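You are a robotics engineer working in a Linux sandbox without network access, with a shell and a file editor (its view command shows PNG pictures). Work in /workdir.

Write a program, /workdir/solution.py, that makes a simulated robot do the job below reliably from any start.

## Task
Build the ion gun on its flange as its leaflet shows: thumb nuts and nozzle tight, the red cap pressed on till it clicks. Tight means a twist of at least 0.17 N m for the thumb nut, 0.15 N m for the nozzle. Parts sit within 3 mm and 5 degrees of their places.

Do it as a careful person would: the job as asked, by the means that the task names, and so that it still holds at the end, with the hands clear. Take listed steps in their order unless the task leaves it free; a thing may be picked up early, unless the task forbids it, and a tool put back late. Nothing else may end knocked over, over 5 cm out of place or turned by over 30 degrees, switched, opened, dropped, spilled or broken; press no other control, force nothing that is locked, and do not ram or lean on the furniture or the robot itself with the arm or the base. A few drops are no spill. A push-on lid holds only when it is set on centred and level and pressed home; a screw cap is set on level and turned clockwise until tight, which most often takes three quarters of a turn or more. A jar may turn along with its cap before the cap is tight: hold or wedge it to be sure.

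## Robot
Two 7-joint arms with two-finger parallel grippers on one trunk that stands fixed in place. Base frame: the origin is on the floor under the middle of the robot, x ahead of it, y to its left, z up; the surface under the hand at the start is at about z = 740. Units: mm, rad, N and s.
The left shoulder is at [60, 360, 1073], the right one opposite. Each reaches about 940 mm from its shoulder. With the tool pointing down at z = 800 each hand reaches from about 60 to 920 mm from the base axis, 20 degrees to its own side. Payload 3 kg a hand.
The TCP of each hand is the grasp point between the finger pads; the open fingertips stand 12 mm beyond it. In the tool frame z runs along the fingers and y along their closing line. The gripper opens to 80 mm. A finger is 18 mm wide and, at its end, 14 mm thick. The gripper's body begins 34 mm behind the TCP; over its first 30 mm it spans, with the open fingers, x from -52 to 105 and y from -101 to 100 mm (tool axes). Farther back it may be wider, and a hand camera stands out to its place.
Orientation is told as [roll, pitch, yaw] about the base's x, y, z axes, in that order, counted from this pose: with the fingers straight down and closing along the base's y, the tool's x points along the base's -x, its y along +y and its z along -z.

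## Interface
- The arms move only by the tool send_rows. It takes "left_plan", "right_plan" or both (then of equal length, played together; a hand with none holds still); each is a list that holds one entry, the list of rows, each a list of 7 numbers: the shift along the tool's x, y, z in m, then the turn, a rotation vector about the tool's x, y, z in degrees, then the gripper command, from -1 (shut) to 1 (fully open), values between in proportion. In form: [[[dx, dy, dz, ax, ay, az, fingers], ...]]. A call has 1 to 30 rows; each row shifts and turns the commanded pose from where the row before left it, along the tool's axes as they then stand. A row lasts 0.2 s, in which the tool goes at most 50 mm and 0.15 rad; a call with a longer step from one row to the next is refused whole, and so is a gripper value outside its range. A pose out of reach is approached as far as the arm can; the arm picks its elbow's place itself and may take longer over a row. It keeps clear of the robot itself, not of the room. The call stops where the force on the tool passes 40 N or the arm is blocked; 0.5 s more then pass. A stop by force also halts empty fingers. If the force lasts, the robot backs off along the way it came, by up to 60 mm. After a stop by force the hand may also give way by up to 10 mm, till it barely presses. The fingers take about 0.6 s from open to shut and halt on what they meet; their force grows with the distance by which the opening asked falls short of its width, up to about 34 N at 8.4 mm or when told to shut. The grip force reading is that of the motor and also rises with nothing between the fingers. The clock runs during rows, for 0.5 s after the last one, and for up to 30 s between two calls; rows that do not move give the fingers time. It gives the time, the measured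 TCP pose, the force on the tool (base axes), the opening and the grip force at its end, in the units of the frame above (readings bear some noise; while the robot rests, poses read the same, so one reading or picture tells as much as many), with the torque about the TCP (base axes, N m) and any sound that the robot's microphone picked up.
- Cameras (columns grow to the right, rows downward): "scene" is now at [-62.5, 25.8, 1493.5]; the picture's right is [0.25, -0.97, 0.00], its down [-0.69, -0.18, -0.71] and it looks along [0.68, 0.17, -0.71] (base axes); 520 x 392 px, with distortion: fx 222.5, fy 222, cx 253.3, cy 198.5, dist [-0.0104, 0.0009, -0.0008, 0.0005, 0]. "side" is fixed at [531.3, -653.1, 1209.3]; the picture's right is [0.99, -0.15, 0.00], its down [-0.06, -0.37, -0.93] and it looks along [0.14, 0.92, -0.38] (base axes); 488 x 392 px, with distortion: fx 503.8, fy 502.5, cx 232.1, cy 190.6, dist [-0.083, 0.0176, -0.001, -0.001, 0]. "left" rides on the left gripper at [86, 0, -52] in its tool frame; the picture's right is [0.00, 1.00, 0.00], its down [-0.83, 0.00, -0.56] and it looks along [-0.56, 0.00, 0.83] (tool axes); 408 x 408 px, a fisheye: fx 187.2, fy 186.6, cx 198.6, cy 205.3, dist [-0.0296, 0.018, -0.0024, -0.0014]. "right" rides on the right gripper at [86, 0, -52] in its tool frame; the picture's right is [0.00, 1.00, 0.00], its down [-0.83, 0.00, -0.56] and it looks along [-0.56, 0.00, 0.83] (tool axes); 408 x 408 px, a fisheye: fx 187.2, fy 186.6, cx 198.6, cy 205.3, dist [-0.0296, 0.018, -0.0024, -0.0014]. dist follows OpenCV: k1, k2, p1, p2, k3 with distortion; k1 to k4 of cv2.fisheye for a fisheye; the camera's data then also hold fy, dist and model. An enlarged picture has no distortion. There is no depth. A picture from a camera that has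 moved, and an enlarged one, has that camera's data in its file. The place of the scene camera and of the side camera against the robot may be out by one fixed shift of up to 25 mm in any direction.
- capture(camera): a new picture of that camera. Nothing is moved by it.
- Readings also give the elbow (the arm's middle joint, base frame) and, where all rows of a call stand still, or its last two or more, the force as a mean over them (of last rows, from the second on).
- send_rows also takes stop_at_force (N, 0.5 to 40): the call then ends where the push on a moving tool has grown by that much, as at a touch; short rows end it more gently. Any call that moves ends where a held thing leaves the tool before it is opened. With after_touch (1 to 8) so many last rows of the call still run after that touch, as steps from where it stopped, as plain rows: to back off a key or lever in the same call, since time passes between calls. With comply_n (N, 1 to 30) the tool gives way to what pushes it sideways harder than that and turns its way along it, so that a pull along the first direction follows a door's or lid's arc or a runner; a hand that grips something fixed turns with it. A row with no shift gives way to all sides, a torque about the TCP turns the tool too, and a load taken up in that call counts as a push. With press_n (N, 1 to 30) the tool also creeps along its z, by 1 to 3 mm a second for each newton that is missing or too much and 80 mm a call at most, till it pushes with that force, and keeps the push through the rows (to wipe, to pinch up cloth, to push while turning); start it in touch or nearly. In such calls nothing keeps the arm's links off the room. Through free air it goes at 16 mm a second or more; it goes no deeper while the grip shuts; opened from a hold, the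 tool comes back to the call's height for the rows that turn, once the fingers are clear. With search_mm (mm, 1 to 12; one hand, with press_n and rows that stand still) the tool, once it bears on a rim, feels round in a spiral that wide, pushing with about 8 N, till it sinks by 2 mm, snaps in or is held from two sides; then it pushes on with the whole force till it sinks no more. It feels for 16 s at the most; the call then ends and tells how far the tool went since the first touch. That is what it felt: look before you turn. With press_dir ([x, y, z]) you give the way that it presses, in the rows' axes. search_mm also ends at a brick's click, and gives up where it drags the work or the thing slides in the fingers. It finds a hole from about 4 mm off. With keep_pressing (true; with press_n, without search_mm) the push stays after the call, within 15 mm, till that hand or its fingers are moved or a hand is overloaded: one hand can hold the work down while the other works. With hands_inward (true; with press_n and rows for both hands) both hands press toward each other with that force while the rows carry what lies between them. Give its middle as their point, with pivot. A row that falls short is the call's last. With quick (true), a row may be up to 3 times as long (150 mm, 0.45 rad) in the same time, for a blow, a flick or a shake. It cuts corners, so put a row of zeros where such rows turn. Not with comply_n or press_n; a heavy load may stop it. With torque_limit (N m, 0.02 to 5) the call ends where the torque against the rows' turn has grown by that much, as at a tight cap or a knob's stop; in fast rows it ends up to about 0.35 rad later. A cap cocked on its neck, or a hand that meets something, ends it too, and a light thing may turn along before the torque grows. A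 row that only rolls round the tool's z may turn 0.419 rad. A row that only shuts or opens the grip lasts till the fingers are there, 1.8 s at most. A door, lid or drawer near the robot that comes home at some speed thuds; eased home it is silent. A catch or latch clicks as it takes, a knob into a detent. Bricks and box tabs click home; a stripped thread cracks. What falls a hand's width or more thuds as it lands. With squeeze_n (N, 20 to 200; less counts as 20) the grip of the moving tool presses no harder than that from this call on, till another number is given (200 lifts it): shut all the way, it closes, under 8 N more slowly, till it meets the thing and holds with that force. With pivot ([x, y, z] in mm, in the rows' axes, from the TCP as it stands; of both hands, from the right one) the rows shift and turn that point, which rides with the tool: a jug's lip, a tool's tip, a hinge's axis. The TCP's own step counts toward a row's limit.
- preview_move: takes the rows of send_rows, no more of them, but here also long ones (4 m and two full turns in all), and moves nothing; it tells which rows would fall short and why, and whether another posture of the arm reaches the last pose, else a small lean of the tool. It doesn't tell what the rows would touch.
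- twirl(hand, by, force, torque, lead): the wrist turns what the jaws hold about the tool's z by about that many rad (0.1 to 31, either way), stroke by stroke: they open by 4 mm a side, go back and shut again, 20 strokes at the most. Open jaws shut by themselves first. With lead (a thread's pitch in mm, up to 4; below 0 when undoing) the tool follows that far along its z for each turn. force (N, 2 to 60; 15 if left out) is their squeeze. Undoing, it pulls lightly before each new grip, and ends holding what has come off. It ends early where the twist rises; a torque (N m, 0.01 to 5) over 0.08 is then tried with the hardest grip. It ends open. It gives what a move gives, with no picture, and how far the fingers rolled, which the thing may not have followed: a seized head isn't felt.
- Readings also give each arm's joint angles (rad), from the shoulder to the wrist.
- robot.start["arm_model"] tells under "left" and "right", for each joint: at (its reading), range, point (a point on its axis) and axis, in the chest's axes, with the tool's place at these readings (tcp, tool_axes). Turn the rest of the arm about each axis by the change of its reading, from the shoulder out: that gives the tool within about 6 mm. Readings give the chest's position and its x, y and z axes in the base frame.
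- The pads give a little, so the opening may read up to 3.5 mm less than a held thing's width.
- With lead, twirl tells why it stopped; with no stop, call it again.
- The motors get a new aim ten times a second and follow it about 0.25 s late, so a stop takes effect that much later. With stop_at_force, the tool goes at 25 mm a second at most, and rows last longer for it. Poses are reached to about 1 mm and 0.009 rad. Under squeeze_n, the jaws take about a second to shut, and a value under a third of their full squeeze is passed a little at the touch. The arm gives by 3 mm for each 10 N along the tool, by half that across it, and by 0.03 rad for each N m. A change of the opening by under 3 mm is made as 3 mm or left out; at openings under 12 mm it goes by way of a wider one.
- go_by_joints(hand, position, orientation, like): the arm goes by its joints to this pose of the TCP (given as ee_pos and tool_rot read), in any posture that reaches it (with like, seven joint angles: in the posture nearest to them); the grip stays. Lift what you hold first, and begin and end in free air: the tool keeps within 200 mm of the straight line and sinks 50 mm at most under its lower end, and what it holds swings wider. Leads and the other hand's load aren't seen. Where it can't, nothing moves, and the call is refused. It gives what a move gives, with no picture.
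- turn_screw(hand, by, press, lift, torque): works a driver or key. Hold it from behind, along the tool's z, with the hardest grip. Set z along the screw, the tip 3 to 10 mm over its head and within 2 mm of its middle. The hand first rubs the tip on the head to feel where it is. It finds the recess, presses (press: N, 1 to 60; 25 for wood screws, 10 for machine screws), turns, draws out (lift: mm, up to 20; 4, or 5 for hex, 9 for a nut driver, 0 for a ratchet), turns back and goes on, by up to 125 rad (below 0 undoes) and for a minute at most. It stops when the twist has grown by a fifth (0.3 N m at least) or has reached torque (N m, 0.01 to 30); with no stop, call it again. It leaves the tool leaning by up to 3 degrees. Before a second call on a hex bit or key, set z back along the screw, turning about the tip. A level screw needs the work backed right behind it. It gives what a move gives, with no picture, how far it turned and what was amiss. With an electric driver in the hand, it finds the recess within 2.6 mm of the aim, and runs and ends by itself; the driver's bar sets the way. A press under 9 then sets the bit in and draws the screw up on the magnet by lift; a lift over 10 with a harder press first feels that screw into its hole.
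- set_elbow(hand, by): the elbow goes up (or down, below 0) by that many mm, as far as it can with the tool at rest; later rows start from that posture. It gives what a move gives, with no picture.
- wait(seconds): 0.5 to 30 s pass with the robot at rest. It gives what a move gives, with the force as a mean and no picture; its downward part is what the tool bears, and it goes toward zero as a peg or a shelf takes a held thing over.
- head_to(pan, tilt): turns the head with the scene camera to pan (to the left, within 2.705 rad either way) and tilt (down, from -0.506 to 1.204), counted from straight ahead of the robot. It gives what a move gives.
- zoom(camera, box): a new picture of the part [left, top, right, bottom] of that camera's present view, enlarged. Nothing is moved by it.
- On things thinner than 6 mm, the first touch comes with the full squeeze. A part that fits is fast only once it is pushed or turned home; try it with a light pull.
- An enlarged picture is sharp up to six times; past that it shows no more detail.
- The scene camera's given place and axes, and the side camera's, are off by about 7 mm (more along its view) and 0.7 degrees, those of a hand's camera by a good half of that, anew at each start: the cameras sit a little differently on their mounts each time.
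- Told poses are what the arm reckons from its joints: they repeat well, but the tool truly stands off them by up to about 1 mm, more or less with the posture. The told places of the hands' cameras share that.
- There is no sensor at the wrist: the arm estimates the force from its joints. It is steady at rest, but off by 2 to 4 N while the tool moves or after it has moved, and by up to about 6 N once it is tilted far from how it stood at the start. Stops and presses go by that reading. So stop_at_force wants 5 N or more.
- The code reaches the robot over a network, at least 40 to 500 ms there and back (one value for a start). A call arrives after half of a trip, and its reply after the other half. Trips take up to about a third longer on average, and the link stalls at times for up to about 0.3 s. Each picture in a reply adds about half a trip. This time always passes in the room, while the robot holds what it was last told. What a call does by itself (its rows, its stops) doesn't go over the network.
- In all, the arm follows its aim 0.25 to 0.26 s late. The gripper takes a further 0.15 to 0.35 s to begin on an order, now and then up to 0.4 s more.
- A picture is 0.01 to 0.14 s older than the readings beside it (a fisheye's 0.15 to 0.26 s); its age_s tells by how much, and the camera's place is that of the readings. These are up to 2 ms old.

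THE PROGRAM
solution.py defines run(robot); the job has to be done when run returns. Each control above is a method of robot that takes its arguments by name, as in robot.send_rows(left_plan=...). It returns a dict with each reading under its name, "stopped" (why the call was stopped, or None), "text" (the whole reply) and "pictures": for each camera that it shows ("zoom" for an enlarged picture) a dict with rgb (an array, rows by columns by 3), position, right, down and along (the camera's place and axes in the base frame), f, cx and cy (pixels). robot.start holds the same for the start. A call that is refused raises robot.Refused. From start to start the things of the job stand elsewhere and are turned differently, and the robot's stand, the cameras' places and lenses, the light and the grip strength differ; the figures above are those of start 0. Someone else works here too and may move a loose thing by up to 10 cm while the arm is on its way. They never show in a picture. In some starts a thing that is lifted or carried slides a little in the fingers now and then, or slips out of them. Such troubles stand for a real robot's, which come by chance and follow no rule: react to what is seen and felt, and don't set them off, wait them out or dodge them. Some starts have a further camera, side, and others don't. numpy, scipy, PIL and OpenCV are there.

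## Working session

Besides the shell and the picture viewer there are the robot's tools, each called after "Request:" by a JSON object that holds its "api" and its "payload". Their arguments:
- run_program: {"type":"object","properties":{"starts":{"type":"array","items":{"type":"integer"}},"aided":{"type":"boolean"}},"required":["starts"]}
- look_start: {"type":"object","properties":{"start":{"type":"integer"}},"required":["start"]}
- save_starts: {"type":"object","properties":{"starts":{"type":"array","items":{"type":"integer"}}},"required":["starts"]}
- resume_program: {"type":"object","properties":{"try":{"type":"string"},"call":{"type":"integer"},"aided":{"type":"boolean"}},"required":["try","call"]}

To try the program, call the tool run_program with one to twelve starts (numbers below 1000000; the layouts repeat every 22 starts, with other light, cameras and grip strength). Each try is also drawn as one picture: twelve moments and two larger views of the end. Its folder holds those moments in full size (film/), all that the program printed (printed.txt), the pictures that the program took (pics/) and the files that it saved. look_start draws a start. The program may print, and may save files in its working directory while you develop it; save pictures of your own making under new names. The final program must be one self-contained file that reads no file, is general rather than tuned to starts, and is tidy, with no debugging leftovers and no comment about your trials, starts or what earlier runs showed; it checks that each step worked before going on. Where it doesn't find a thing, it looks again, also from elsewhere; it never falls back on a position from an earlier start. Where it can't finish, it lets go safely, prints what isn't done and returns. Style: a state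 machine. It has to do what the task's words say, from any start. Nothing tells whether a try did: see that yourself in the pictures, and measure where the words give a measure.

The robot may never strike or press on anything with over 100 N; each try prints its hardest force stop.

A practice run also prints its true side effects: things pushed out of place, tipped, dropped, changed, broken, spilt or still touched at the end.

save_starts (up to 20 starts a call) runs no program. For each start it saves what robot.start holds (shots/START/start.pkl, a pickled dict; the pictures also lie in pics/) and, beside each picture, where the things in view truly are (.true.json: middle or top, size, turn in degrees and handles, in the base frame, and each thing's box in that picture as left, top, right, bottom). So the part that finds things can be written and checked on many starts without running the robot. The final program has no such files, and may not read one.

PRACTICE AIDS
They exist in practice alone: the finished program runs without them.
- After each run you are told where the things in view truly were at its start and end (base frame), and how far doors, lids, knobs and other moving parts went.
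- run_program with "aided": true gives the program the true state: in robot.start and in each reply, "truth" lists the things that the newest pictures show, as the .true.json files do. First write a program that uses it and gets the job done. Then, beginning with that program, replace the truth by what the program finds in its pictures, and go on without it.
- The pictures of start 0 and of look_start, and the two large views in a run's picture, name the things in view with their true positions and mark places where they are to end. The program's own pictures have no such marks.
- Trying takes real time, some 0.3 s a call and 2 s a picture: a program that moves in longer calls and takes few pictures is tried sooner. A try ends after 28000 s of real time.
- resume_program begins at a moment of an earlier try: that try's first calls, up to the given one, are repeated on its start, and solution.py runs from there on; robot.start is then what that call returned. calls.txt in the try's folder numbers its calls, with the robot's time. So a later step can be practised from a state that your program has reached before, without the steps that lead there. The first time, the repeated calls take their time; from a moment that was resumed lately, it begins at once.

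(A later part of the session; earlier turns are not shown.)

Request:
{"api": "run_program", "payload": {"starts": [0,1,2,6,7,8,10,12,15,17,18,19]}}

```text
start 0: the program crashed; ended at 80 s after 59 calls; force stops 0; side effects: none; picture: runs/009_start0/film.png
truly, at the start (base frame, mm): ring magnet middle [565.0, 434.0, 757.0], turned -24.0 degrees; cathode middle [641.0, 311.0, 757.0], turned 114.0 degrees; long spacer middle [652.0, 85.0, 764.0], turned 168.0 degrees; long spacer middle [561.0, 364.0, 764.0], turned 175.0 degrees; long spacer middle [778.0, 68.0, 764.0], turned 18.0 degrees; anode plate middle [660.0, 426.0, 759.0], turned 10.0 degrees; medium spacer middle [686.0, 351.0, 760.0], turned -69.0 degrees; medium spacer middle [604.0, 306.0, 760.0], turned 40.0 degrees; medium spacer middle [808.0, 74.0, 760.0], turned 153.0 degrees; extractor plate middle [767.0, 478.0, 758.0], turned -90.0 degrees; short spacer middle [661.0, -33.0, 758.0], turned 157.0 degrees; short spacer middle [583.0, 51.0, 758.0], turned -89.0 degrees; short spacer middle [868.0, -6.0, 746.0], turned 57.0 degrees; front plate middle [762.0, 358.0, 758.0], turned -90.0 degrees; aperture insert middle [577.0, 487.0, 759.0], turned -175.0 degrees; thumb nut middle [660.0, -85.0, 750.0], turned -66.0 degrees
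truly, at the end (base frame, mm): ring magnet middle [565.0, 434.0, 757.0], turned -24.0 degrees; cathode middle [641.0, 311.0, 757.0], turned 114.0 degrees; long spacer middle [652.0, 85.0, 764.0], turned 168.0 degrees; long spacer middle [561.0, 364.0, 764.0], turned 175.0 degrees; long spacer middle [778.0, 68.0, 764.0], turned 18.0 degrees; anode plate middle [660.0, 426.0, 759.0], turned 10.0 degrees; medium spacer middle [686.0, 351.0, 760.0], turned -69.0 degrees; medium spacer middle [604.0, 306.0, 760.0], turned 40.0 degrees; medium spacer middle [808.0, 74.0, 760.0], turned 153.0 degrees; extractor plate middle [767.0, 478.0, 758.0], turned -90.0 degrees; short spacer middle [661.0, -33.0, 758.0], turned 157.0 degrees; short spacer middle [583.0, 51.0, 758.0], turned -89.0 degrees; short spacer middle [868.0, -6.0, 746.0], turned 57.0 degrees; front plate middle [762.0, 358.0, 758.0], turned -90.0 degrees; aperture insert middle [577.0, 487.0, 759.0], turned -175.0 degrees; thumb nut middle [660.0, -85.0, 750.0], turned -66.0 degrees
[694. 232. 770.] 0.0
l 45 l 0 l 0 l -60 l -90 l -150 l -150 l 0 [-1.81 -1.93 -0.89] [-0.28  0.46 -0.  ] [693.02 232.86 770.92] 0.29967930665001025
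r 0 r -60 Traceback (most recent call last):
  File "<frozen runpy>", line 203, in _run_module_as_main
  File "<frozen runpy>", line 88, in _run_code
  File "solution.py", line 904, in run
    calibrate(h,b,C[h.side]); print(h.mount.pos,Rotation.from_matrix(h.mount.rot).as_rotvec(degrees=True),h.flange.pos,h.flange.heading/DEG)
    ~~~~~~~~~^^^^^^^^^^^^^^^
  File "solution.py", line 868, in calibrate
    raise Trouble(f"the {hand.side} camera did not see the flange well")
<run_path>.Trouble: the right camera did not see the flange well

start 1: the program ran to its end; ended at 78 s after 69 calls; force stops 0; side effects: none; picture: runs/009_start1/film.png
truly, at the start (base frame, mm): ring magnet middle [619.0, 267.0, 757.0], turned 90.0 degrees; cathode middle [594.0, 95.0, 757.0], turned 128.0 degrees; long spacer middle [564.0, 19.0, 752.0], turned -157.0 degrees; long spacer middle [668.0, 271.0, 764.0], turned 94.0 degrees; long spacer middle [808.0, -60.0, 764.0], turned -23.0 degrees; anode plate middle [526.0, 364.0, 755.0], turned 52.0 degrees; medium spacer middle [549.0, 186.0, 748.0], turned -123.0 degrees; medium spacer middle [621.0, 36.0, 760.0], turned 127.0 degrees; medium spacer middle [869.0, -41.0, 748.0], turned 91.0 degrees; extractor plate middle [750.0, 370.0, 758.0], turned -84.0 degrees; short spacer middle [677.0, -146.0, 758.0], turned -66.0 degrees; short spacer middle [609.0, -168.0, 758.0], turned 73.0 degrees; short spacer middle [759.0, -271.0, 746.0], turned 90.0 degrees; front plate middle [757.0, 250.0, 758.0], turned -84.0 degrees; aperture insert middle [668.0, 447.0, 747.0], turned -118.0 degrees; thumb nut middle [788.0, -229.0, 750.0], turned -102.0 degrees
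truly, at the end (base frame, mm): ring magnet middle [619.0, 267.0, 757.0], turned 90.0 degrees; cathode middle [594.0, 95.0, 757.0], turned 128.0 degrees; long spacer middle [564.0, 19.0, 752.0], turned -157.0 degrees; long spacer middle [668.0, 271.0, 764.0], turned 94.0 degrees; long spacer middle [808.0, -60.0, 764.0], turned -23.0 degrees; anode plate middle [526.0, 364.0, 755.0], turned 52.0 degrees; medium spacer middle [549.0, 186.0, 748.0], turned -123.0 degrees; medium spacer middle [621.0, 36.0, 760.0], turned 127.0 degrees; medium spacer middle [869.0, -41.0, 748.0], turned 91.0 degrees; extractor plate middle [750.0, 370.0, 758.0], turned -84.0 degrees; short spacer middle [677.0, -146.0, 758.0], turned -66.0 degrees; short spacer middle [609.0, -168.0, 758.0], turned 73.0 degrees; short spacer middle [759.0, -271.0, 746.0], turned 90.0 degrees; front plate middle [757.0, 250.0, 758.0], turned -84.0 degrees; aperture insert middle [668.0, 447.0, 747.0], turned -118.0 degrees; thumb nut middle [788.0, -229.0, 750.0], turned -102.0 degrees
[700. 122. 770.] 0.10471975511965978
l 45 l 0 l 0 l -60 l -90 l -150 l -150 l 0 [-0.58 -1.55 -4.99] [ 0.39 -0.47  0.39] [699.66 118.27 769.84] 5.5640676823292585
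r 0 r -60 r -90 r -150 r -150 [ 3.52  0.47 -3.92] [-0.03 -0.19  0.25] [698.66 117.99 770.34] 5.553660745604617

start 2: the program ran to its end; ended at 87 s after 77 calls; force stops 0; side effects: none; picture: runs/009_start2/film.png
truly, at the start (base frame, mm): ring magnet middle [663.0, 360.0, 745.0], turned -142.0 degrees; cathode middle [611.0, 149.0, 757.0], turned -124.0 degrees; long spacer middle [698.0, 162.0, 764.0], turned 66.0 degrees; long spacer middle [655.0, 196.0, 764.0], turned 43.0 degrees; long spacer middle [870.0, -123.0, 752.0], turned 101.0 degrees; anode plate middle [651.0, 279.0, 759.0], turned -91.0 degrees; medium spacer middle [626.0, -40.0, 760.0], turned 118.0 degrees; medium spacer middle [551.0, -141.0, 746.0], turned -89.0 degrees; medium spacer middle [818.0, -156.0, 760.0], turned 154.0 degrees; extractor plate middle [776.0, 278.0, 758.0], turned -91.0 degrees; short spacer middle [696.0, -271.0, 758.0], turned -121.0 degrees; short spacer middle [607.0, -267.0, 758.0], turned -29.0 degrees; short spacer middle [820.0, -189.0, 758.0], turned 96.0 degrees; front plate middle [769.0, 158.0, 758.0], turned -91.0 degrees; aperture insert middle [581.0, 334.0, 759.0], turned 121.0 degrees; thumb nut middle [751.0, -325.0, 750.0], turned -130.0 degrees
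truly, at the end (base frame, mm): ring magnet middle [663.0, 360.0, 745.0], turned -142.0 degrees; cathode middle [611.0, 149.0, 757.0], turned -124.0 degrees; long spacer middle [698.0, 162.0, 764.0], turned 66.0 degrees; long spacer middle [655.0, 196.0, 764.0], turned 43.0 degrees; long spacer middle [870.0, -123.0, 752.0], turned 101.0 degrees; anode plate middle [651.0, 279.0, 759.0], turned -91.0 degrees; medium spacer middle [626.0, -40.0, 760.0], turned 118.0 degrees; medium spacer middle [551.0, -141.0, 746.0], turned -89.0 degrees; medium spacer middle [818.0, -156.0, 760.0], turned 154.0 degrees; extractor plate middle [776.0, 278.0, 758.0], turned -91.0 degrees; short spacer middle [696.0, -271.0, 758.0], turned -121.0 degrees; short spacer middle [607.0, -267.0, 758.0], turned -29.0 degrees; short spacer middle [820.0, -189.0, 758.0], turned 96.0 degrees; front plate middle [769.0, 158.0, 758.0], turned -91.0 degrees; aperture insert middle [581.0, 334.0, 759.0], turned 121.0 degrees; thumb nut middle [751.0, -325.0, 750.0], turned -130.0 degrees
[701.  32. 770.] 0.0
l 45 l 0 l 0 l -60 l -90 l -150 l -150 l 0 [ 4.78 -1.92 -1.25] [-0.36  0.19  0.22] [698.74  34.4  771.28] -0.4896495720392685
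r 45 r 0 r 0 r -60 r -90 r -150 r -150 r 0 [-0.41 -4.69 -1.11] [0.04 0.13 0.19] [698.76  33.74 771.32] -0.5858600993063322

start 6: the program ran to its end; ended at 90 s after 77 calls; force stops 0; side effects: none; picture: runs/009_start6/film.png
truly, at the start (base frame, mm): ring magnet middle [610.0, 274.0, 757.0], turned -66.0 degrees; cathode middle [598.0, 225.0, 757.0], turned -167.0 degrees; long spacer middle [601.0, 16.0, 764.0], turned -16.0 degrees; long spacer middle [574.0, -139.0, 764.0], turned -44.0 degrees; long spacer middle [817.0, -166.0, 764.0], turned -116.0 degrees; anode plate middle [688.0, 228.0, 759.0], turned -108.0 degrees; medium spacer middle [568.0, 12.0, 748.0], turned 164.0 degrees; medium spacer middle [545.0, -243.0, 748.0], turned -52.0 degrees; medium spacer middle [783.0, -149.0, 760.0], turned -95.0 degrees; extractor plate middle [805.0, 249.0, 758.0], turned -95.0 degrees; short spacer middle [698.0, -324.0, 746.0], turned -175.0 degrees; short spacer middle [779.0, -317.0, 746.0], turned -97.0 degrees; short spacer middle [554.0, -301.0, 746.0], turned 147.0 degrees; front plate middle [790.0, 130.0, 758.0], turned -95.0 degrees; aperture insert middle [676.0, 350.0, 748.0], turned -178.0 degrees; thumb nut middle [645.0, -175.0, 762.0], turned -124.0 degrees
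truly, at the end (base frame, mm): ring magnet middle [610.0, 274.0, 757.0], turned -66.0 degrees; cathode middle [598.0, 225.0, 757.0], turned -167.0 degrees; long spacer middle [601.0, 16.0, 764.0], turned -16.0 degrees; long spacer middle [574.0, -139.0, 764.0], turned -44.0 degrees; long spacer middle [817.0, -166.0, 764.0], turned -116.0 degrees; anode plate middle [688.0, 228.0, 759.0], turned -108.0 degrees; medium spacer middle [568.0, 12.0, 748.0], turned 164.0 degrees; medium spacer middle [545.0, -243.0, 748.0], turned -52.0 degrees; medium spacer middle [783.0, -149.0, 760.0], turned -95.0 degrees; extractor plate middle [805.0, 249.0, 758.0], turned -95.0 degrees; short spacer middle [698.0, -324.0, 746.0], turned -175.0 degrees; short spacer middle [779.0, -317.0, 746.0], turned -97.0 degrees; short spacer middle [554.0, -301.0, 746.0], turned 147.0 degrees; front plate middle [790.0, 130.0, 758.0], turned -95.0 degrees; aperture insert middle [676.0, 350.0, 748.0], turned -178.0 degrees; thumb nut middle [645.0, -175.0, 762.0], turned -124.0 degrees
[713.  12. 770.] -0.10471975511965978
l 45 l 0 l 0 l -60 l -90 l -150 l -150 l 0 [-3.37  1.99 -5.6 ] [0.22 0.14 0.4 ] [710.81  10.99 771.04] -4.708783173005667
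r 45 r 0 r 0 r -60 r -90 r -150 r -150 r 0 [-2.25  1.95  3.46] [ 0.15  0.24 -0.19] [710.    11.46 770.1 ] -4.629396731828754

start 7: the program ran to its end; ended at 76 s after 74 calls; force stops 0; side effects: none; picture: runs/009_start7/film.png
truly, at the start (base frame, mm): ring magnet middle [554.0, 44.0, 754.0], turned 107.0 degrees; cathode middle [647.0, 331.0, 757.0], turned 62.0 degrees; long spacer middle [543.0, -27.0, 746.0], turned 98.0 degrees; long spacer middle [687.0, 270.0, 764.0], turned 131.0 degrees; long spacer middle [782.0, -55.0, 764.0], turned -176.0 degrees; anode plate middle [541.0, 412.0, 756.0], turned 45.0 degrees; medium spacer middle [597.0, 70.0, 760.0], turned 164.0 degrees; medium spacer middle [577.0, 233.0, 760.0], turned 135.0 degrees; medium spacer middle [867.0, -70.0, 748.0], turned -20.0 degrees; extractor plate middle [757.0, 358.0, 758.0], turned -88.0 degrees; short spacer middle [593.0, -201.0, 758.0], turned -115.0 degrees; short spacer middle [679.0, -163.0, 758.0], turned -153.0 degrees; short spacer middle [851.0, -213.0, 746.0], turned -16.0 degrees; front plate middle [757.0, 238.0, 758.0], turned -88.0 degrees; aperture insert middle [539.0, 149.0, 747.0], turned -71.0 degrees; thumb nut middle [783.0, -219.0, 750.0], turned 135.0 degrees
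truly, at the end (base frame, mm): ring magnet middle [554.0, 44.0, 754.0], turned 107.0 degrees; cathode middle [647.0, 331.0, 757.0], turned 62.0 degrees; long spacer middle [543.0, -27.0, 746.0], turned 98.0 degrees; long spacer middle [687.0, 270.0, 764.0], turned 131.0 degrees; long spacer middle [782.0, -55.0, 764.0], turned -176.0 degrees; anode plate middle [541.0, 412.0, 756.0], turned 45.0 degrees; medium spacer middle [597.0, 70.0, 760.0], turned 164.0 degrees; medium spacer middle [577.0, 233.0, 760.0], turned 135.0 degrees; medium spacer middle [867.0, -70.0, 748.0], turned -20.0 degrees; extractor plate middle [757.0, 358.0, 758.0], turned -88.0 degrees; short spacer middle [593.0, -201.0, 758.0], turned -115.0 degrees; short spacer middle [679.0, -163.0, 758.0], turned -153.0 degrees; short spacer middle [851.0, -213.0, 746.0], turned -16.0 degrees; front plate middle [757.0, 238.0, 758.0], turned -88.0 degrees; aperture insert middle [539.0, 149.0, 747.0], turned -71.0 degrees; thumb nut middle [783.0, -219.0, 750.0], turned 135.0 degrees
[701. 108. 770.] 0.05235987755982989
l 45 l 0 l 0 l -60 l -90 l -150 l -150 l 0 [ 0.4  -5.78  8.01] [ 0.39 -0.18 -0.13] [691.82 109.28 771.2 ] 2.1975645712494214
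r 45 r 0 r -60 r -90 r -150 r -150 r 0 [-1.09  1.25  1.06] [-0.06  0.61 -0.01] [691.21 110.12 770.44] 2.2456285094372768

start 8: the program ran to its end; ended at 109 s after 74 calls; force stops 0; side effects: none; picture: runs/009_start8/film.png
truly, at the start (base frame, mm): ring magnet middle [659.0, 136.0, 757.0], turned -86.0 degrees; cathode middle [714.0, 190.0, 757.0], turned -164.0 degrees; long spacer middle [750.0, -118.0, 764.0], turned -127.0 degrees; long spacer middle [586.0, -35.0, 764.0], turned -179.0 degrees; long spacer middle [788.0, -104.0, 764.0], turned -17.0 degrees; anode plate middle [679.0, 299.0, 759.0], turned -95.0 degrees; medium spacer middle [573.0, 215.0, 746.0], turned 85.0 degrees; medium spacer middle [629.0, -49.0, 760.0], turned -123.0 degrees; medium spacer middle [839.0, -131.0, 748.0], turned 86.0 degrees; extractor plate middle [803.0, 288.0, 758.0], turned -95.0 degrees; short spacer middle [806.0, -259.0, 758.0], turned 39.0 degrees; short spacer middle [822.0, -306.0, 746.0], turned 63.0 degrees; short spacer middle [648.0, -289.0, 746.0], turned -42.0 degrees; front plate middle [789.0, 169.0, 758.0], turned -95.0 degrees; aperture insert middle [562.0, 107.0, 748.0], turned -31.0 degrees; thumb nut middle [532.0, -246.0, 752.0], turned 18.0 degrees
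truly, at the end (base frame, mm): ring magnet middle [659.0, 136.0, 757.0], turned -86.0 degrees; cathode middle [714.0, 190.0, 757.0], turned -164.0 degrees; long spacer middle [750.0, -118.0, 764.0], turned -127.0 degrees; long spacer middle [586.0, -35.0, 764.0], turned -179.0 degrees; long spacer middle [788.0, -104.0, 764.0], turned -17.0 degrees; anode plate middle [679.0, 299.0, 759.0], turned -95.0 degrees; medium spacer middle [573.0, 215.0, 746.0], turned 85.0 degrees; medium spacer middle [629.0, -49.0, 760.0], turned -123.0 degrees; medium spacer middle [839.0, -131.0, 748.0], turned 86.0 degrees; extractor plate middle [803.0, 288.0, 758.0], turned -95.0 degrees; short spacer middle [806.0, -259.0, 758.0], turned 39.0 degrees; short spacer middle [822.0, -306.0, 746.0], turned 63.0 degrees; short spacer middle [648.0, -289.0, 746.0], turned -42.0 degrees; front plate middle [789.0, 169.0, 758.0], turned -95.0 degrees; aperture insert middle [562.0, 107.0, 748.0], turned -31.0 degrees; thumb nut middle [532.0, -246.0, 752.0], turned 18.0 degrees
[708.  48. 770.] -0.10471975511965978
l 45 l 0 l 0 l -60 l -90 l -150 l -150 l 0 [-2.86 -1.38 -3.73] [-0.33 -0.3   0.33] [708.72  50.63 770.29] -4.725437499395554
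r 45 r 0 r -60 r -90 r -150 r -150 r 0 [3.6  0.13 2.38] [ 0.62 -0.28  0.15] [708.72  50.49 770.01] -4.802797589566589

start 10: the program ran to its end; ended at 81 s after 77 calls; force stops 0; side effects: none; picture: runs/009_start10/film.png
truly, at the start (base frame, mm): ring magnet middle [700.0, 88.0, 757.0], turned -176.0 degrees; cathode middle [575.0, 23.0, 757.0], turned -169.0 degrees; long spacer middle [652.0, 129.0, 764.0], turned 21.0 degrees; long spacer middle [602.0, -143.0, 764.0], turned -109.0 degrees; long spacer middle [798.0, -196.0, 764.0], turned -22.0 degrees; anode plate middle [606.0, 255.0, 759.0], turned 165.0 degrees; medium spacer middle [604.0, 104.0, 760.0], turned 134.0 degrees; medium spacer middle [638.0, -179.0, 760.0], turned -14.0 degrees; medium spacer middle [839.0, -233.0, 748.0], turned -4.0 degrees; extractor plate middle [798.0, 205.0, 758.0], turned -96.0 degrees; short spacer middle [718.0, -310.0, 758.0], turned 7.0 degrees; short spacer middle [735.0, -211.0, 758.0], turned 109.0 degrees; short spacer middle [602.0, -243.0, 758.0], turned -80.0 degrees; front plate middle [780.0, 86.0, 758.0], turned -96.0 degrees; aperture insert middle [546.0, 183.0, 747.0], turned -157.0 degrees; thumb nut middle [577.0, -358.0, 750.0], turned -138.0 degrees
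truly, at the end (base frame, mm): ring magnet middle [700.0, 88.0, 757.0], turned -176.0 degrees; cathode middle [575.0, 23.0, 757.0], turned -169.0 degrees; long spacer middle [652.0, 129.0, 764.0], turned 21.0 degrees; long spacer middle [602.0, -143.0, 764.0], turned -109.0 degrees; long spacer middle [798.0, -196.0, 764.0], turned -22.0 degrees; anode plate middle [606.0, 255.0, 759.0], turned 165.0 degrees; medium spacer middle [604.0, 104.0, 760.0], turned 134.0 degrees; medium spacer middle [638.0, -179.0, 760.0], turned -14.0 degrees; medium spacer middle [839.0, -233.0, 748.0], turned -4.0 degrees; extractor plate middle [798.0, 205.0, 758.0], turned -96.0 degrees; short spacer middle [718.0, -310.0, 758.0], turned 7.0 degrees; short spacer middle [735.0, -211.0, 758.0], turned 109.0 degrees; short spacer middle [602.0, -243.0, 758.0], turned -80.0 degrees; front plate middle [780.0, 86.0, 758.0], turned -96.0 degrees; aperture insert middle [546.0, 183.0, 747.0], turned -157.0 degrees; thumb nut middle [577.0, -358.0, 750.0], turned -138.0 degrees
[698. -30. 770.] -0.10471975511965978
l 45 l 0 l 0 l -60 l -90 l -150 l -150 l 0 [ 3.4  -0.98 -1.27] [-0.09 -0.07  0.14] [698.55 -30.6  770.16] -6.076582904901293
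r 45 r 0 r 0 r -60 r -90 r -150 r -150 r 0 [0.57 0.46 6.41] [ 0.34 -0.3   0.13] [698.43 -30.59 771.33] -6.123165058151084

start 12: the program ran to its end; ended at 68 s after 66 calls; force stops 0; side effects: none; picture: runs/009_start12/film.png
truly, at the start (base frame, mm): ring magnet middle [598.0, 158.0, 753.0], turned 84.0 degrees; cathode middle [743.0, 383.0, 757.0], turned -160.0 degrees; long spacer middle [688.0, 174.0, 764.0], turned 21.0 degrees; long spacer middle [612.0, 202.0, 764.0], turned -37.0 degrees; long spacer middle [875.0, -99.0, 752.0], turned 118.0 degrees; anode plate middle [662.0, 414.0, 758.0], turned -76.0 degrees; medium spacer middle [581.0, 48.0, 748.0], turned 10.0 degrees; medium spacer middle [595.0, -38.0, 760.0], turned 110.0 degrees; medium spacer middle [785.0, -103.0, 760.0], turned 54.0 degrees; extractor plate middle [834.0, 325.0, 758.0], turned -96.0 degrees; short spacer middle [591.0, -91.0, 758.0], turned -172.0 degrees; short spacer middle [685.0, -86.0, 758.0], turned -42.0 degrees; short spacer middle [747.0, -198.0, 758.0], turned -134.0 degrees; front plate middle [817.0, 206.0, 758.0], turned -96.0 degrees; aperture insert middle [761.0, 289.0, 759.0], turned 105.0 degrees; thumb nut middle [816.0, -239.0, 750.0], turned -167.0 degrees
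truly, at the end (base frame, mm): ring magnet middle [598.0, 158.0, 753.0], turned 84.0 degrees; cathode middle [743.0, 383.0, 757.0], turned -160.0 degrees; long spacer middle [688.0, 174.0, 764.0], turned 21.0 degrees; long spacer middle [612.0, 202.0, 764.0], turned -37.0 degrees; long spacer middle [875.0, -99.0, 752.0], turned 118.0 degrees; anode plate middle [662.0, 414.0, 758.0], turned -76.0 degrees; medium spacer middle [581.0, 48.0, 748.0], turned 10.0 degrees; medium spacer middle [595.0, -38.0, 760.0], turned 110.0 degrees; medium spacer middle [785.0, -103.0, 760.0], turned 54.0 degrees; extractor plate middle [834.0, 325.0, 758.0], turned -96.0 degrees; short spacer middle [591.0, -91.0, 758.0], turned -172.0 degrees; short spacer middle [685.0, -86.0, 758.0], turned -42.0 degrees; short spacer middle [747.0, -198.0, 758.0], turned -134.0 degrees; front plate middle [817.0, 206.0, 758.0], turned -96.0 degrees; aperture insert middle [761.0, 289.0, 759.0], turned 105.0 degrees; thumb nut middle [816.0, -239.0, 750.0], turned -167.0 degrees
[743.  89. 770.] -0.10471975511965978
l 45 l 0 l 0 l -60 l -90 l -150 l -150 l 0 [ 0.93 -0.66 -4.04] [-0.05 -0.3   0.44] [735.24  89.1  771.68] -6.093076812711461
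r 0 r -60 r -90 r 0 [ 3.24 -0.57 -4.02] [ 0.1  -0.24 -0.36] [735.15  90.64 773.51] -6.631857828861326

start 15: the program ran to its end; ended at 101 s after 69 calls; force stops 0; side effects: none; picture: runs/009_start15/film.png
truly, at the start (base frame, mm): ring magnet middle [534.0, 398.0, 753.0], turned -132.0 degrees; cathode middle [628.0, -2.0, 757.0], turned -8.0 degrees; long spacer middle [543.0, 214.0, 752.0], turned 131.0 degrees; long spacer middle [545.0, 98.0, 746.0], turned -84.0 degrees; long spacer middle [866.0, -11.0, 752.0], turned 0.0 degrees; anode plate middle [562.0, 306.0, 759.0], turned -153.0 degrees; medium spacer middle [613.0, 162.0, 760.0], turned -103.0 degrees; medium spacer middle [629.0, 35.0, 760.0], turned -10.0 degrees; medium spacer middle [844.0, -48.0, 760.0], turned -4.0 degrees; extractor plate middle [754.0, 375.0, 758.0], turned -84.0 degrees; short spacer middle [863.0, -236.0, 746.0], turned -20.0 degrees; short spacer middle [766.0, -227.0, 746.0], turned -72.0 degrees; short spacer middle [699.0, -262.0, 746.0], turned -125.0 degrees; front plate middle [761.0, 255.0, 758.0], turned -84.0 degrees; aperture insert middle [646.0, 284.0, 759.0], turned -106.0 degrees; thumb nut middle [630.0, -229.0, 750.0], turned 155.0 degrees
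truly, at the end (base frame, mm): ring magnet middle [534.0, 398.0, 753.0], turned -132.0 degrees; cathode middle [628.0, -2.0, 757.0], turned -8.0 degrees; long spacer middle [543.0, 214.0, 752.0], turned 131.0 degrees; long spacer middle [545.0, 98.0, 746.0], turned -84.0 degrees; long spacer middle [866.0, -11.0, 752.0], turned 0.0 degrees; anode plate middle [562.0, 306.0, 759.0], turned -153.0 degrees; medium spacer middle [613.0, 162.0, 760.0], turned -103.0 degrees; medium spacer middle [629.0, 35.0, 760.0], turned -10.0 degrees; medium spacer middle [844.0, -48.0, 760.0], turned -4.0 degrees; extractor plate middle [754.0, 375.0, 758.0], turned -84.0 degrees; short spacer middle [863.0, -236.0, 746.0], turned -20.0 degrees; short spacer middle [766.0, -227.0, 746.0], turned -72.0 degrees; short spacer middle [699.0, -262.0, 746.0], turned -125.0 degrees; front plate middle [761.0, 255.0, 758.0], turned -84.0 degrees; aperture insert middle [646.0, 284.0, 759.0], turned -106.0 degrees; thumb nut middle [630.0, -229.0, 750.0], turned 155.0 degrees
[709. 123. 770.] 0.10471975511965978
l 45 l 0 l 0 l -60 l -90 l -150 l -150 l 0 [4.76 1.43 0.52] [-0.41  0.04 -0.01] [703.99 123.8  770.88] 5.769293187661478
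r 0 r -60 r -90 r -150 r -150 [ 5.17 -2.5   3.03] [ 0.2  -0.3  -0.17] [704.51 124.4  770.88] 5.855034843099239

start 17: the program ran to its end; ended at 116 s after 74 calls; force stops 0; side effects: none; picture: runs/009_start17/film.png
truly, at the start (base frame, mm): ring magnet middle [612.0, 269.0, 754.0], turned 85.0 degrees; cathode middle [629.0, 189.0, 757.0], turned -94.0 degrees; long spacer middle [568.0, -157.0, 752.0], turned -45.0 degrees; long spacer middle [643.0, -54.0, 764.0], turned -41.0 degrees; long spacer middle [875.0, -191.0, 752.0], turned -14.0 degrees; anode plate middle [701.0, 262.0, 759.0], turned -96.0 degrees; medium spacer middle [559.0, -206.0, 748.0], turned -101.0 degrees; medium spacer middle [557.0, -21.0, 748.0], turned -51.0 degrees; medium spacer middle [797.0, -147.0, 760.0], turned -96.0 degrees; extractor plate middle [825.0, 250.0, 758.0], turned -96.0 degrees; short spacer middle [692.0, -226.0, 758.0], turned 42.0 degrees; short spacer middle [866.0, -314.0, 746.0], turned 62.0 degrees; short spacer middle [747.0, -382.0, 746.0], turned -138.0 degrees; front plate middle [606.0, 65.0, 758.0], turned -157.0 degrees; aperture insert middle [745.0, 184.0, 759.0], turned 28.0 degrees; thumb nut middle [661.0, -299.0, 750.0], turned -124.0 degrees
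truly, at the end (base frame, mm): ring magnet middle [612.0, 269.0, 754.0], turned 85.0 degrees; cathode middle [629.0, 189.0, 757.0], turned -94.0 degrees; long spacer middle [568.0, -157.0, 752.0], turned -45.0 degrees; long spacer middle [643.0, -54.0, 764.0], turned -41.0 degrees; long spacer middle [875.0, -191.0, 752.0], turned -14.0 degrees; anode plate middle [701.0, 262.0, 759.0], turned -96.0 degrees; medium spacer middle [559.0, -206.0, 748.0], turned -101.0 degrees; medium spacer middle [557.0, -21.0, 748.0], turned -51.0 degrees; medium spacer middle [797.0, -147.0, 760.0], turned -96.0 degrees; extractor plate middle [825.0, 250.0, 758.0], turned -96.0 degrees; short spacer middle [692.0, -226.0, 758.0], turned 42.0 degrees; short spacer middle [866.0, -314.0, 746.0], turned 62.0 degrees; short spacer middle [747.0, -382.0, 746.0], turned -138.0 degrees; front plate middle [606.0, 65.0, 758.0], turned -157.0 degrees; aperture insert middle [745.0, 184.0, 759.0], turned 28.0 degrees; thumb nut middle [661.0, -299.0, 750.0], turned -124.0 degrees
[724.  13. 770.] -0.10471975511965978
l 45 l 0 l 0 l -60 l -90 l -150 l -150 l 0 [ 0.34 -0.1   8.34] [0.16 0.35 0.43] [728.08  14.76 770.08] -5.633935648445707
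r 45 r 0 r -60 r -90 r -150 r -150 r 0 [-0.12 -0.89 -3.5 ] [0.05 0.08 0.17] [726.81  14.17 770.07] -5.578911944371983

start 18: the program ran to its end; ended at 83 s after 69 calls; force stops 0; side effects: none; picture: runs/009_start18/film.png
truly, at the start (base frame, mm): ring magnet middle [595.0, 50.0, 757.0], turned 164.0 degrees; cathode middle [568.0, -42.0, 749.0], turned 84.0 degrees; long spacer middle [592.0, 162.0, 752.0], turned -35.0 degrees; long spacer middle [679.0, -70.0, 764.0], turned -123.0 degrees; long spacer middle [843.0, -80.0, 764.0], turned 115.0 degrees; anode plate middle [701.0, 370.0, 759.0], turned 24.0 degrees; medium spacer middle [709.0, -61.0, 760.0], turned -103.0 degrees; medium spacer middle [659.0, 15.0, 760.0], turned 103.0 degrees; medium spacer middle [799.0, -78.0, 760.0], turned -96.0 degrees; extractor plate middle [830.0, 319.0, 758.0], turned -96.0 degrees; short spacer middle [840.0, -148.0, 758.0], turned 18.0 degrees; short spacer middle [734.0, -246.0, 746.0], turned -154.0 degrees; short spacer middle [714.0, -97.0, 758.0], turned -59.0 degrees; front plate middle [813.0, 200.0, 758.0], turned -96.0 degrees; aperture insert middle [591.0, 207.0, 747.0], turned -160.0 degrees; thumb nut middle [797.0, -273.0, 750.0], turned -130.0 degrees
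truly, at the end (base frame, mm): ring magnet middle [595.0, 50.0, 757.0], turned 164.0 degrees; cathode middle [568.0, -42.0, 749.0], turned 84.0 degrees; long spacer middle [592.0, 162.0, 752.0], turned -35.0 degrees; long spacer middle [679.0, -70.0, 764.0], turned -123.0 degrees; long spacer middle [843.0, -80.0, 764.0], turned 115.0 degrees; anode plate middle [701.0, 370.0, 759.0], turned 24.0 degrees; medium spacer middle [709.0, -61.0, 760.0], turned -103.0 degrees; medium spacer middle [659.0, 15.0, 760.0], turned 103.0 degrees; medium spacer middle [799.0, -78.0, 760.0], turned -96.0 degrees; extractor plate middle [830.0, 319.0, 758.0], turned -96.0 degrees; short spacer middle [840.0, -148.0, 758.0], turned 18.0 degrees; short spacer middle [734.0, -246.0, 746.0], turned -154.0 degrees; short spacer middle [714.0, -97.0, 758.0], turned -59.0 degrees; front plate middle [813.0, 200.0, 758.0], turned -96.0 degrees; aperture insert middle [591.0, 207.0, 747.0], turned -160.0 degrees; thumb nut middle [797.0, -273.0, 750.0], turned -130.0 degrees
[732.  81. 770.] -0.10471975511965978
l 45 l 0 l 0 l -60 l -90 l -150 l -150 l 0 [-0.11 -2.16  8.84] [ 0.13 -0.03 -0.27] [730.2   82.43 771.28] -6.03019393692282
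r 0 r -60 r -90 r -150 r -150 [3.31 0.35 7.82] [ 0.23 -0.1   0.11] [730.49  82.62 770.77] -5.967192191757276

start 19: the program ran to its end; ended at 80 s after 69 calls; force stops 0; side effects: none; picture: runs/009_start19/film.png
truly, at the start (base frame, mm): ring magnet middle [666.0, 240.0, 757.0], turned 33.0 degrees; cathode middle [555.0, -37.0, 745.0], turned 32.0 degrees; long spacer middle [630.0, 55.0, 764.0], turned -9.0 degrees; long spacer middle [565.0, 11.0, 752.0], turned -176.0 degrees; long spacer middle [794.0, 23.0, 764.0], turned -89.0 degrees; anode plate middle [661.0, 415.0, 759.0], turned -171.0 degrees; medium spacer middle [566.0, -98.0, 748.0], turned -86.0 degrees; medium spacer middle [664.0, 301.0, 760.0], turned -9.0 degrees; medium spacer middle [838.0, -27.0, 760.0], turned 121.0 degrees; extractor plate middle [778.0, 373.0, 758.0], turned -89.0 degrees; short spacer middle [598.0, -102.0, 758.0], turned 141.0 degrees; short spacer middle [680.0, -268.0, 746.0], turned 174.0 degrees; short spacer middle [691.0, -190.0, 746.0], turned 43.0 degrees; front plate middle [775.0, 253.0, 758.0], turned -89.0 degrees; aperture insert middle [598.0, 342.0, 759.0], turned 110.0 degrees; thumb nut middle [737.0, -226.0, 750.0], turned -3.0 degrees
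truly, at the end (base frame, mm): ring magnet middle [666.0, 240.0, 757.0], turned 33.0 degrees; cathode middle [555.0, -37.0, 745.0], turned 32.0 degrees; long spacer middle [630.0, 55.0, 764.0], turned -9.0 degrees; long spacer middle [565.0, 11.0, 752.0], turned -176.0 degrees; long spacer middle [794.0, 23.0, 764.0], turned -89.0 degrees; anode plate middle [661.0, 415.0, 759.0], turned -171.0 degrees; medium spacer middle [566.0, -98.0, 748.0], turned -86.0 degrees; medium spacer middle [664.0, 301.0, 760.0], turned -9.0 degrees; medium spacer middle [838.0, -27.0, 760.0], turned 121.0 degrees; extractor plate middle [778.0, 373.0, 758.0], turned -89.0 degrees; short spacer middle [598.0, -102.0, 758.0], turned 141.0 degrees; short spacer middle [680.0, -268.0, 746.0], turned 174.0 degrees; short spacer middle [691.0, -190.0, 746.0], turned 43.0 degrees; front plate middle [775.0, 253.0, 758.0], turned -89.0 degrees; aperture insert middle [598.0, 342.0, 759.0], turned 110.0 degrees; thumb nut middle [737.0, -226.0, 750.0], turned -3.0 degrees
[699. 127. 770.] 0.0
l 45 l 0 l 0 l -60 l -90 l -150 l -150 l 0 [0.97 0.8  4.16] [-0.09 -0.03 -0.06] [706.71 126.8  770.16] 0.9860693320255414
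r 0 r -60 r -90 r -150 r -150 [-0.7   3.74  2.14] [-0.22 -0.33  0.19] [707.34 127.23 770.86] 1.0060937754460033
```

```bash
cd /workdir; ls runs; for d in runs/009*; do echo $d; cat $d/printed.txt; done
```

```text
002_start1
003_start0
004_start0
005_start0
006_start0
007_start0
008_start10
008_start7
009_start0
009_start1
009_start10
009_start12
009_start15
009_start17
009_start18
009_start19
009_start2
009_start6
009_start7
009_start8
runs/009_start0
[694. 232. 770.] 0.0
l 45 l 0 l 0 l -60 l -90 l -150 l -150 l 0 [-1.81 -1.93 -0.89] [-0.28  0.46 -0.  ] [693.02 232.86 770.92] 0.29967930665001025
r 0 r -60 Traceback (most recent call last):
  File "<frozen runpy>", line 203, in _run_module_as_main
  File "<frozen runpy>", line 88, in _run_code
  File "solution.py", line 904, in run
    calibrate(h,b,C[h.side]); print(h.mount.pos,Rotation.from_matrix(h.mount.rot).as_rotvec(degrees=True),h.flange.pos,h.flange.heading/DEG)
    ~~~~~~~~~^^^^^^^^^^^^^^^
  File "solution.py", line 868, in calibrate
    raise Trouble(f"the {hand.side} camera did not see the flange well")
<run_path>.Trouble: the right camera did not see the flange well
runs/009_start1
[700. 122. 770.] 0.10471975511965978
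l 45 l 0 l 0 l -60 l -90 l -150 l -150 l 0 [-0.58 -1.55 -4.99] [ 0.39 -0.47  0.39] [699.66 118.27 769.84] 5.5640676823292585
r 0 r -60 r -90 r -150 r -150 [ 3.52  0.47 -3.92] [-0.03 -0.19  0.25] [698.66 117.99 770.34] 5.553660745604617
runs/009_start10
[698. -30. 770.] -0.10471975511965978
l 45 l 0 l 0 l -60 l -90 l -150 l -150 l 0 [ 3.4  -0.98 -1.27] [-0.09 -0.07  0.14] [698.55 -30.6  770.16] -6.076582904901293
r 45 r 0 r 0 r -60 r -90 r -150 r -150 r 0 [0.57 0.46 6.41] [ 0.34 -0.3   0.13] [698.43 -30.59 771.33] -6.123165058151084
runs/009_start12
[743.  89. 770.] -0.10471975511965978
l 45 l 0 l 0 l -60 l -90 l -150 l -150 l 0 [ 0.93 -0.66 -4.04] [-0.05 -0.3   0.44] [735.24  89.1  771.68] -6.093076812711461
r 0 r -60 r -90 r 0 [ 3.24 -0.57 -4.02] [ 0.1  -0.24 -0.36] [735.15  90.64 773.51] -6.631857828861326
runs/009_start15
[709. 123. 770.] 0.10471975511965978
l 45 l 0 l 0 l -60 l -90 l -150 l -150 l 0 [4.76 1.43 0.52] [-0.41  0.04 -0.01] [703.99 123.8  770.88] 5.769293187661478
r 0 r -60 r -90 r -150 r -150 [ 5.17 -2.5   3.03] [ 0.2  -0.3  -0.17] [704.51 124.4  770.88] 5.855034843099239
runs/009_start17
[724.  13. 770.] -0.10471975511965978
l 45 l 0 l 0 l -60 l -90 l -150 l -150 l 0 [ 0.34 -0.1   8.34] [0.16 0.35 0.43] [728.08  14.76 770.08] -5.633935648445707
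r 45 r 0 r -60 r -90 r -150 r -150 r 0 [-0.12 -0.89 -3.5 ] [0.05 0.08 0.17] [726.81  14.17 770.07] -5.578911944371983
runs/009_start18
[732.  81. 770.] -0.10471975511965978
l 45 l 0 l 0 l -60 l -90 l -150 l -150 l 0 [-0.11 -2.16  8.84] [ 0.13 -0.03 -0.27] [730.2   82.43 771.28] -6.03019393692282
r 0 r -60 r -90 r -150 r -150 [3.31 0.35 7.82] [ 0.23 -0.1   0.11] [730.49  82.62 770.77] -5.967192191757276
runs/009_start19
[699. 127. 770.] 0.0
l 45 l 0 l 0 l -60 l -90 l -150 l -150 l 0 [0.97 0.8  4.16] [-0.09 -0.03 -0.06] [706.71 126.8  770.16] 0.9860693320255414
r 0 r -60 r -90 r -150 r -150 [-0.7   3.74  2.14] [-0.22 -0.33  0.19] [707.34 127.23 770.86] 1.0060937754460033
runs/009_start2
[701.  32. 770.] 0.0
l 45 l 0 l 0 l -60 l -90 l -150 l -150 l 0 [ 4.78 -1.92 -1.25] [-0.36  0.19  0.22] [698.74  34.4  771.28] -0.4896495720392685
r 45 r 0 r 0 r -60 r -90 r -150 r -150 r 0 [-0.41 -4.69 -1.11] [0.04 0.13 0.19] [698.76  33.74 771.32] -0.5858600993063322
runs/009_start6
[713.  12. 770.] -0.10471975511965978
l 45 l 0 l 0 l -60 l -90 l -150 l -150 l 0 [-3.37  1.99 -5.6 ] [0.22 0.14 0.4 ] [710.81  10.99 771.04] -4.708783173005667
r 45 r 0 r 0 r -60 r -90 r -150 r -150 r 0 [-2.25  1.95  3.46] [ 0.15  0.24 -0.19] [710.    11.46 770.1 ] -4.629396731828754
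runs/009_start7
[701. 108. 770.] 0.05235987755982989
l 45 l 0 l 0 l -60 l -90 l -150 l -150 l 0 [ 0.4  -5.78  8.01] [ 0.39 -0.18 -0.13] [691.82 109.28 771.2 ] 2.1975645712494214
r 45 r 0 r -60 r -90 r -150 r -150 r 0 [-1.09  1.25  1.06] [-0.06  0.61 -0.01] [691.21 110.12 770.44] 2.2456285094372768
runs/009_start8
[708.  48. 770.] -0.10471975511965978
l 45 l 0 l 0 l -60 l -90 l -150 l -150 l 0 [-2.86 -1.38 -3.73] [-0.33 -0.3   0.33] [708.72  50.63 770.29] -4.725437499395554
r 45 r 0 r -60 r -90 r -150 r -150 r 0 [3.6  0.13 2.38] [ 0.62 -0.28  0.15] [708.72  50.49 770.01] -4.802797589566589
```

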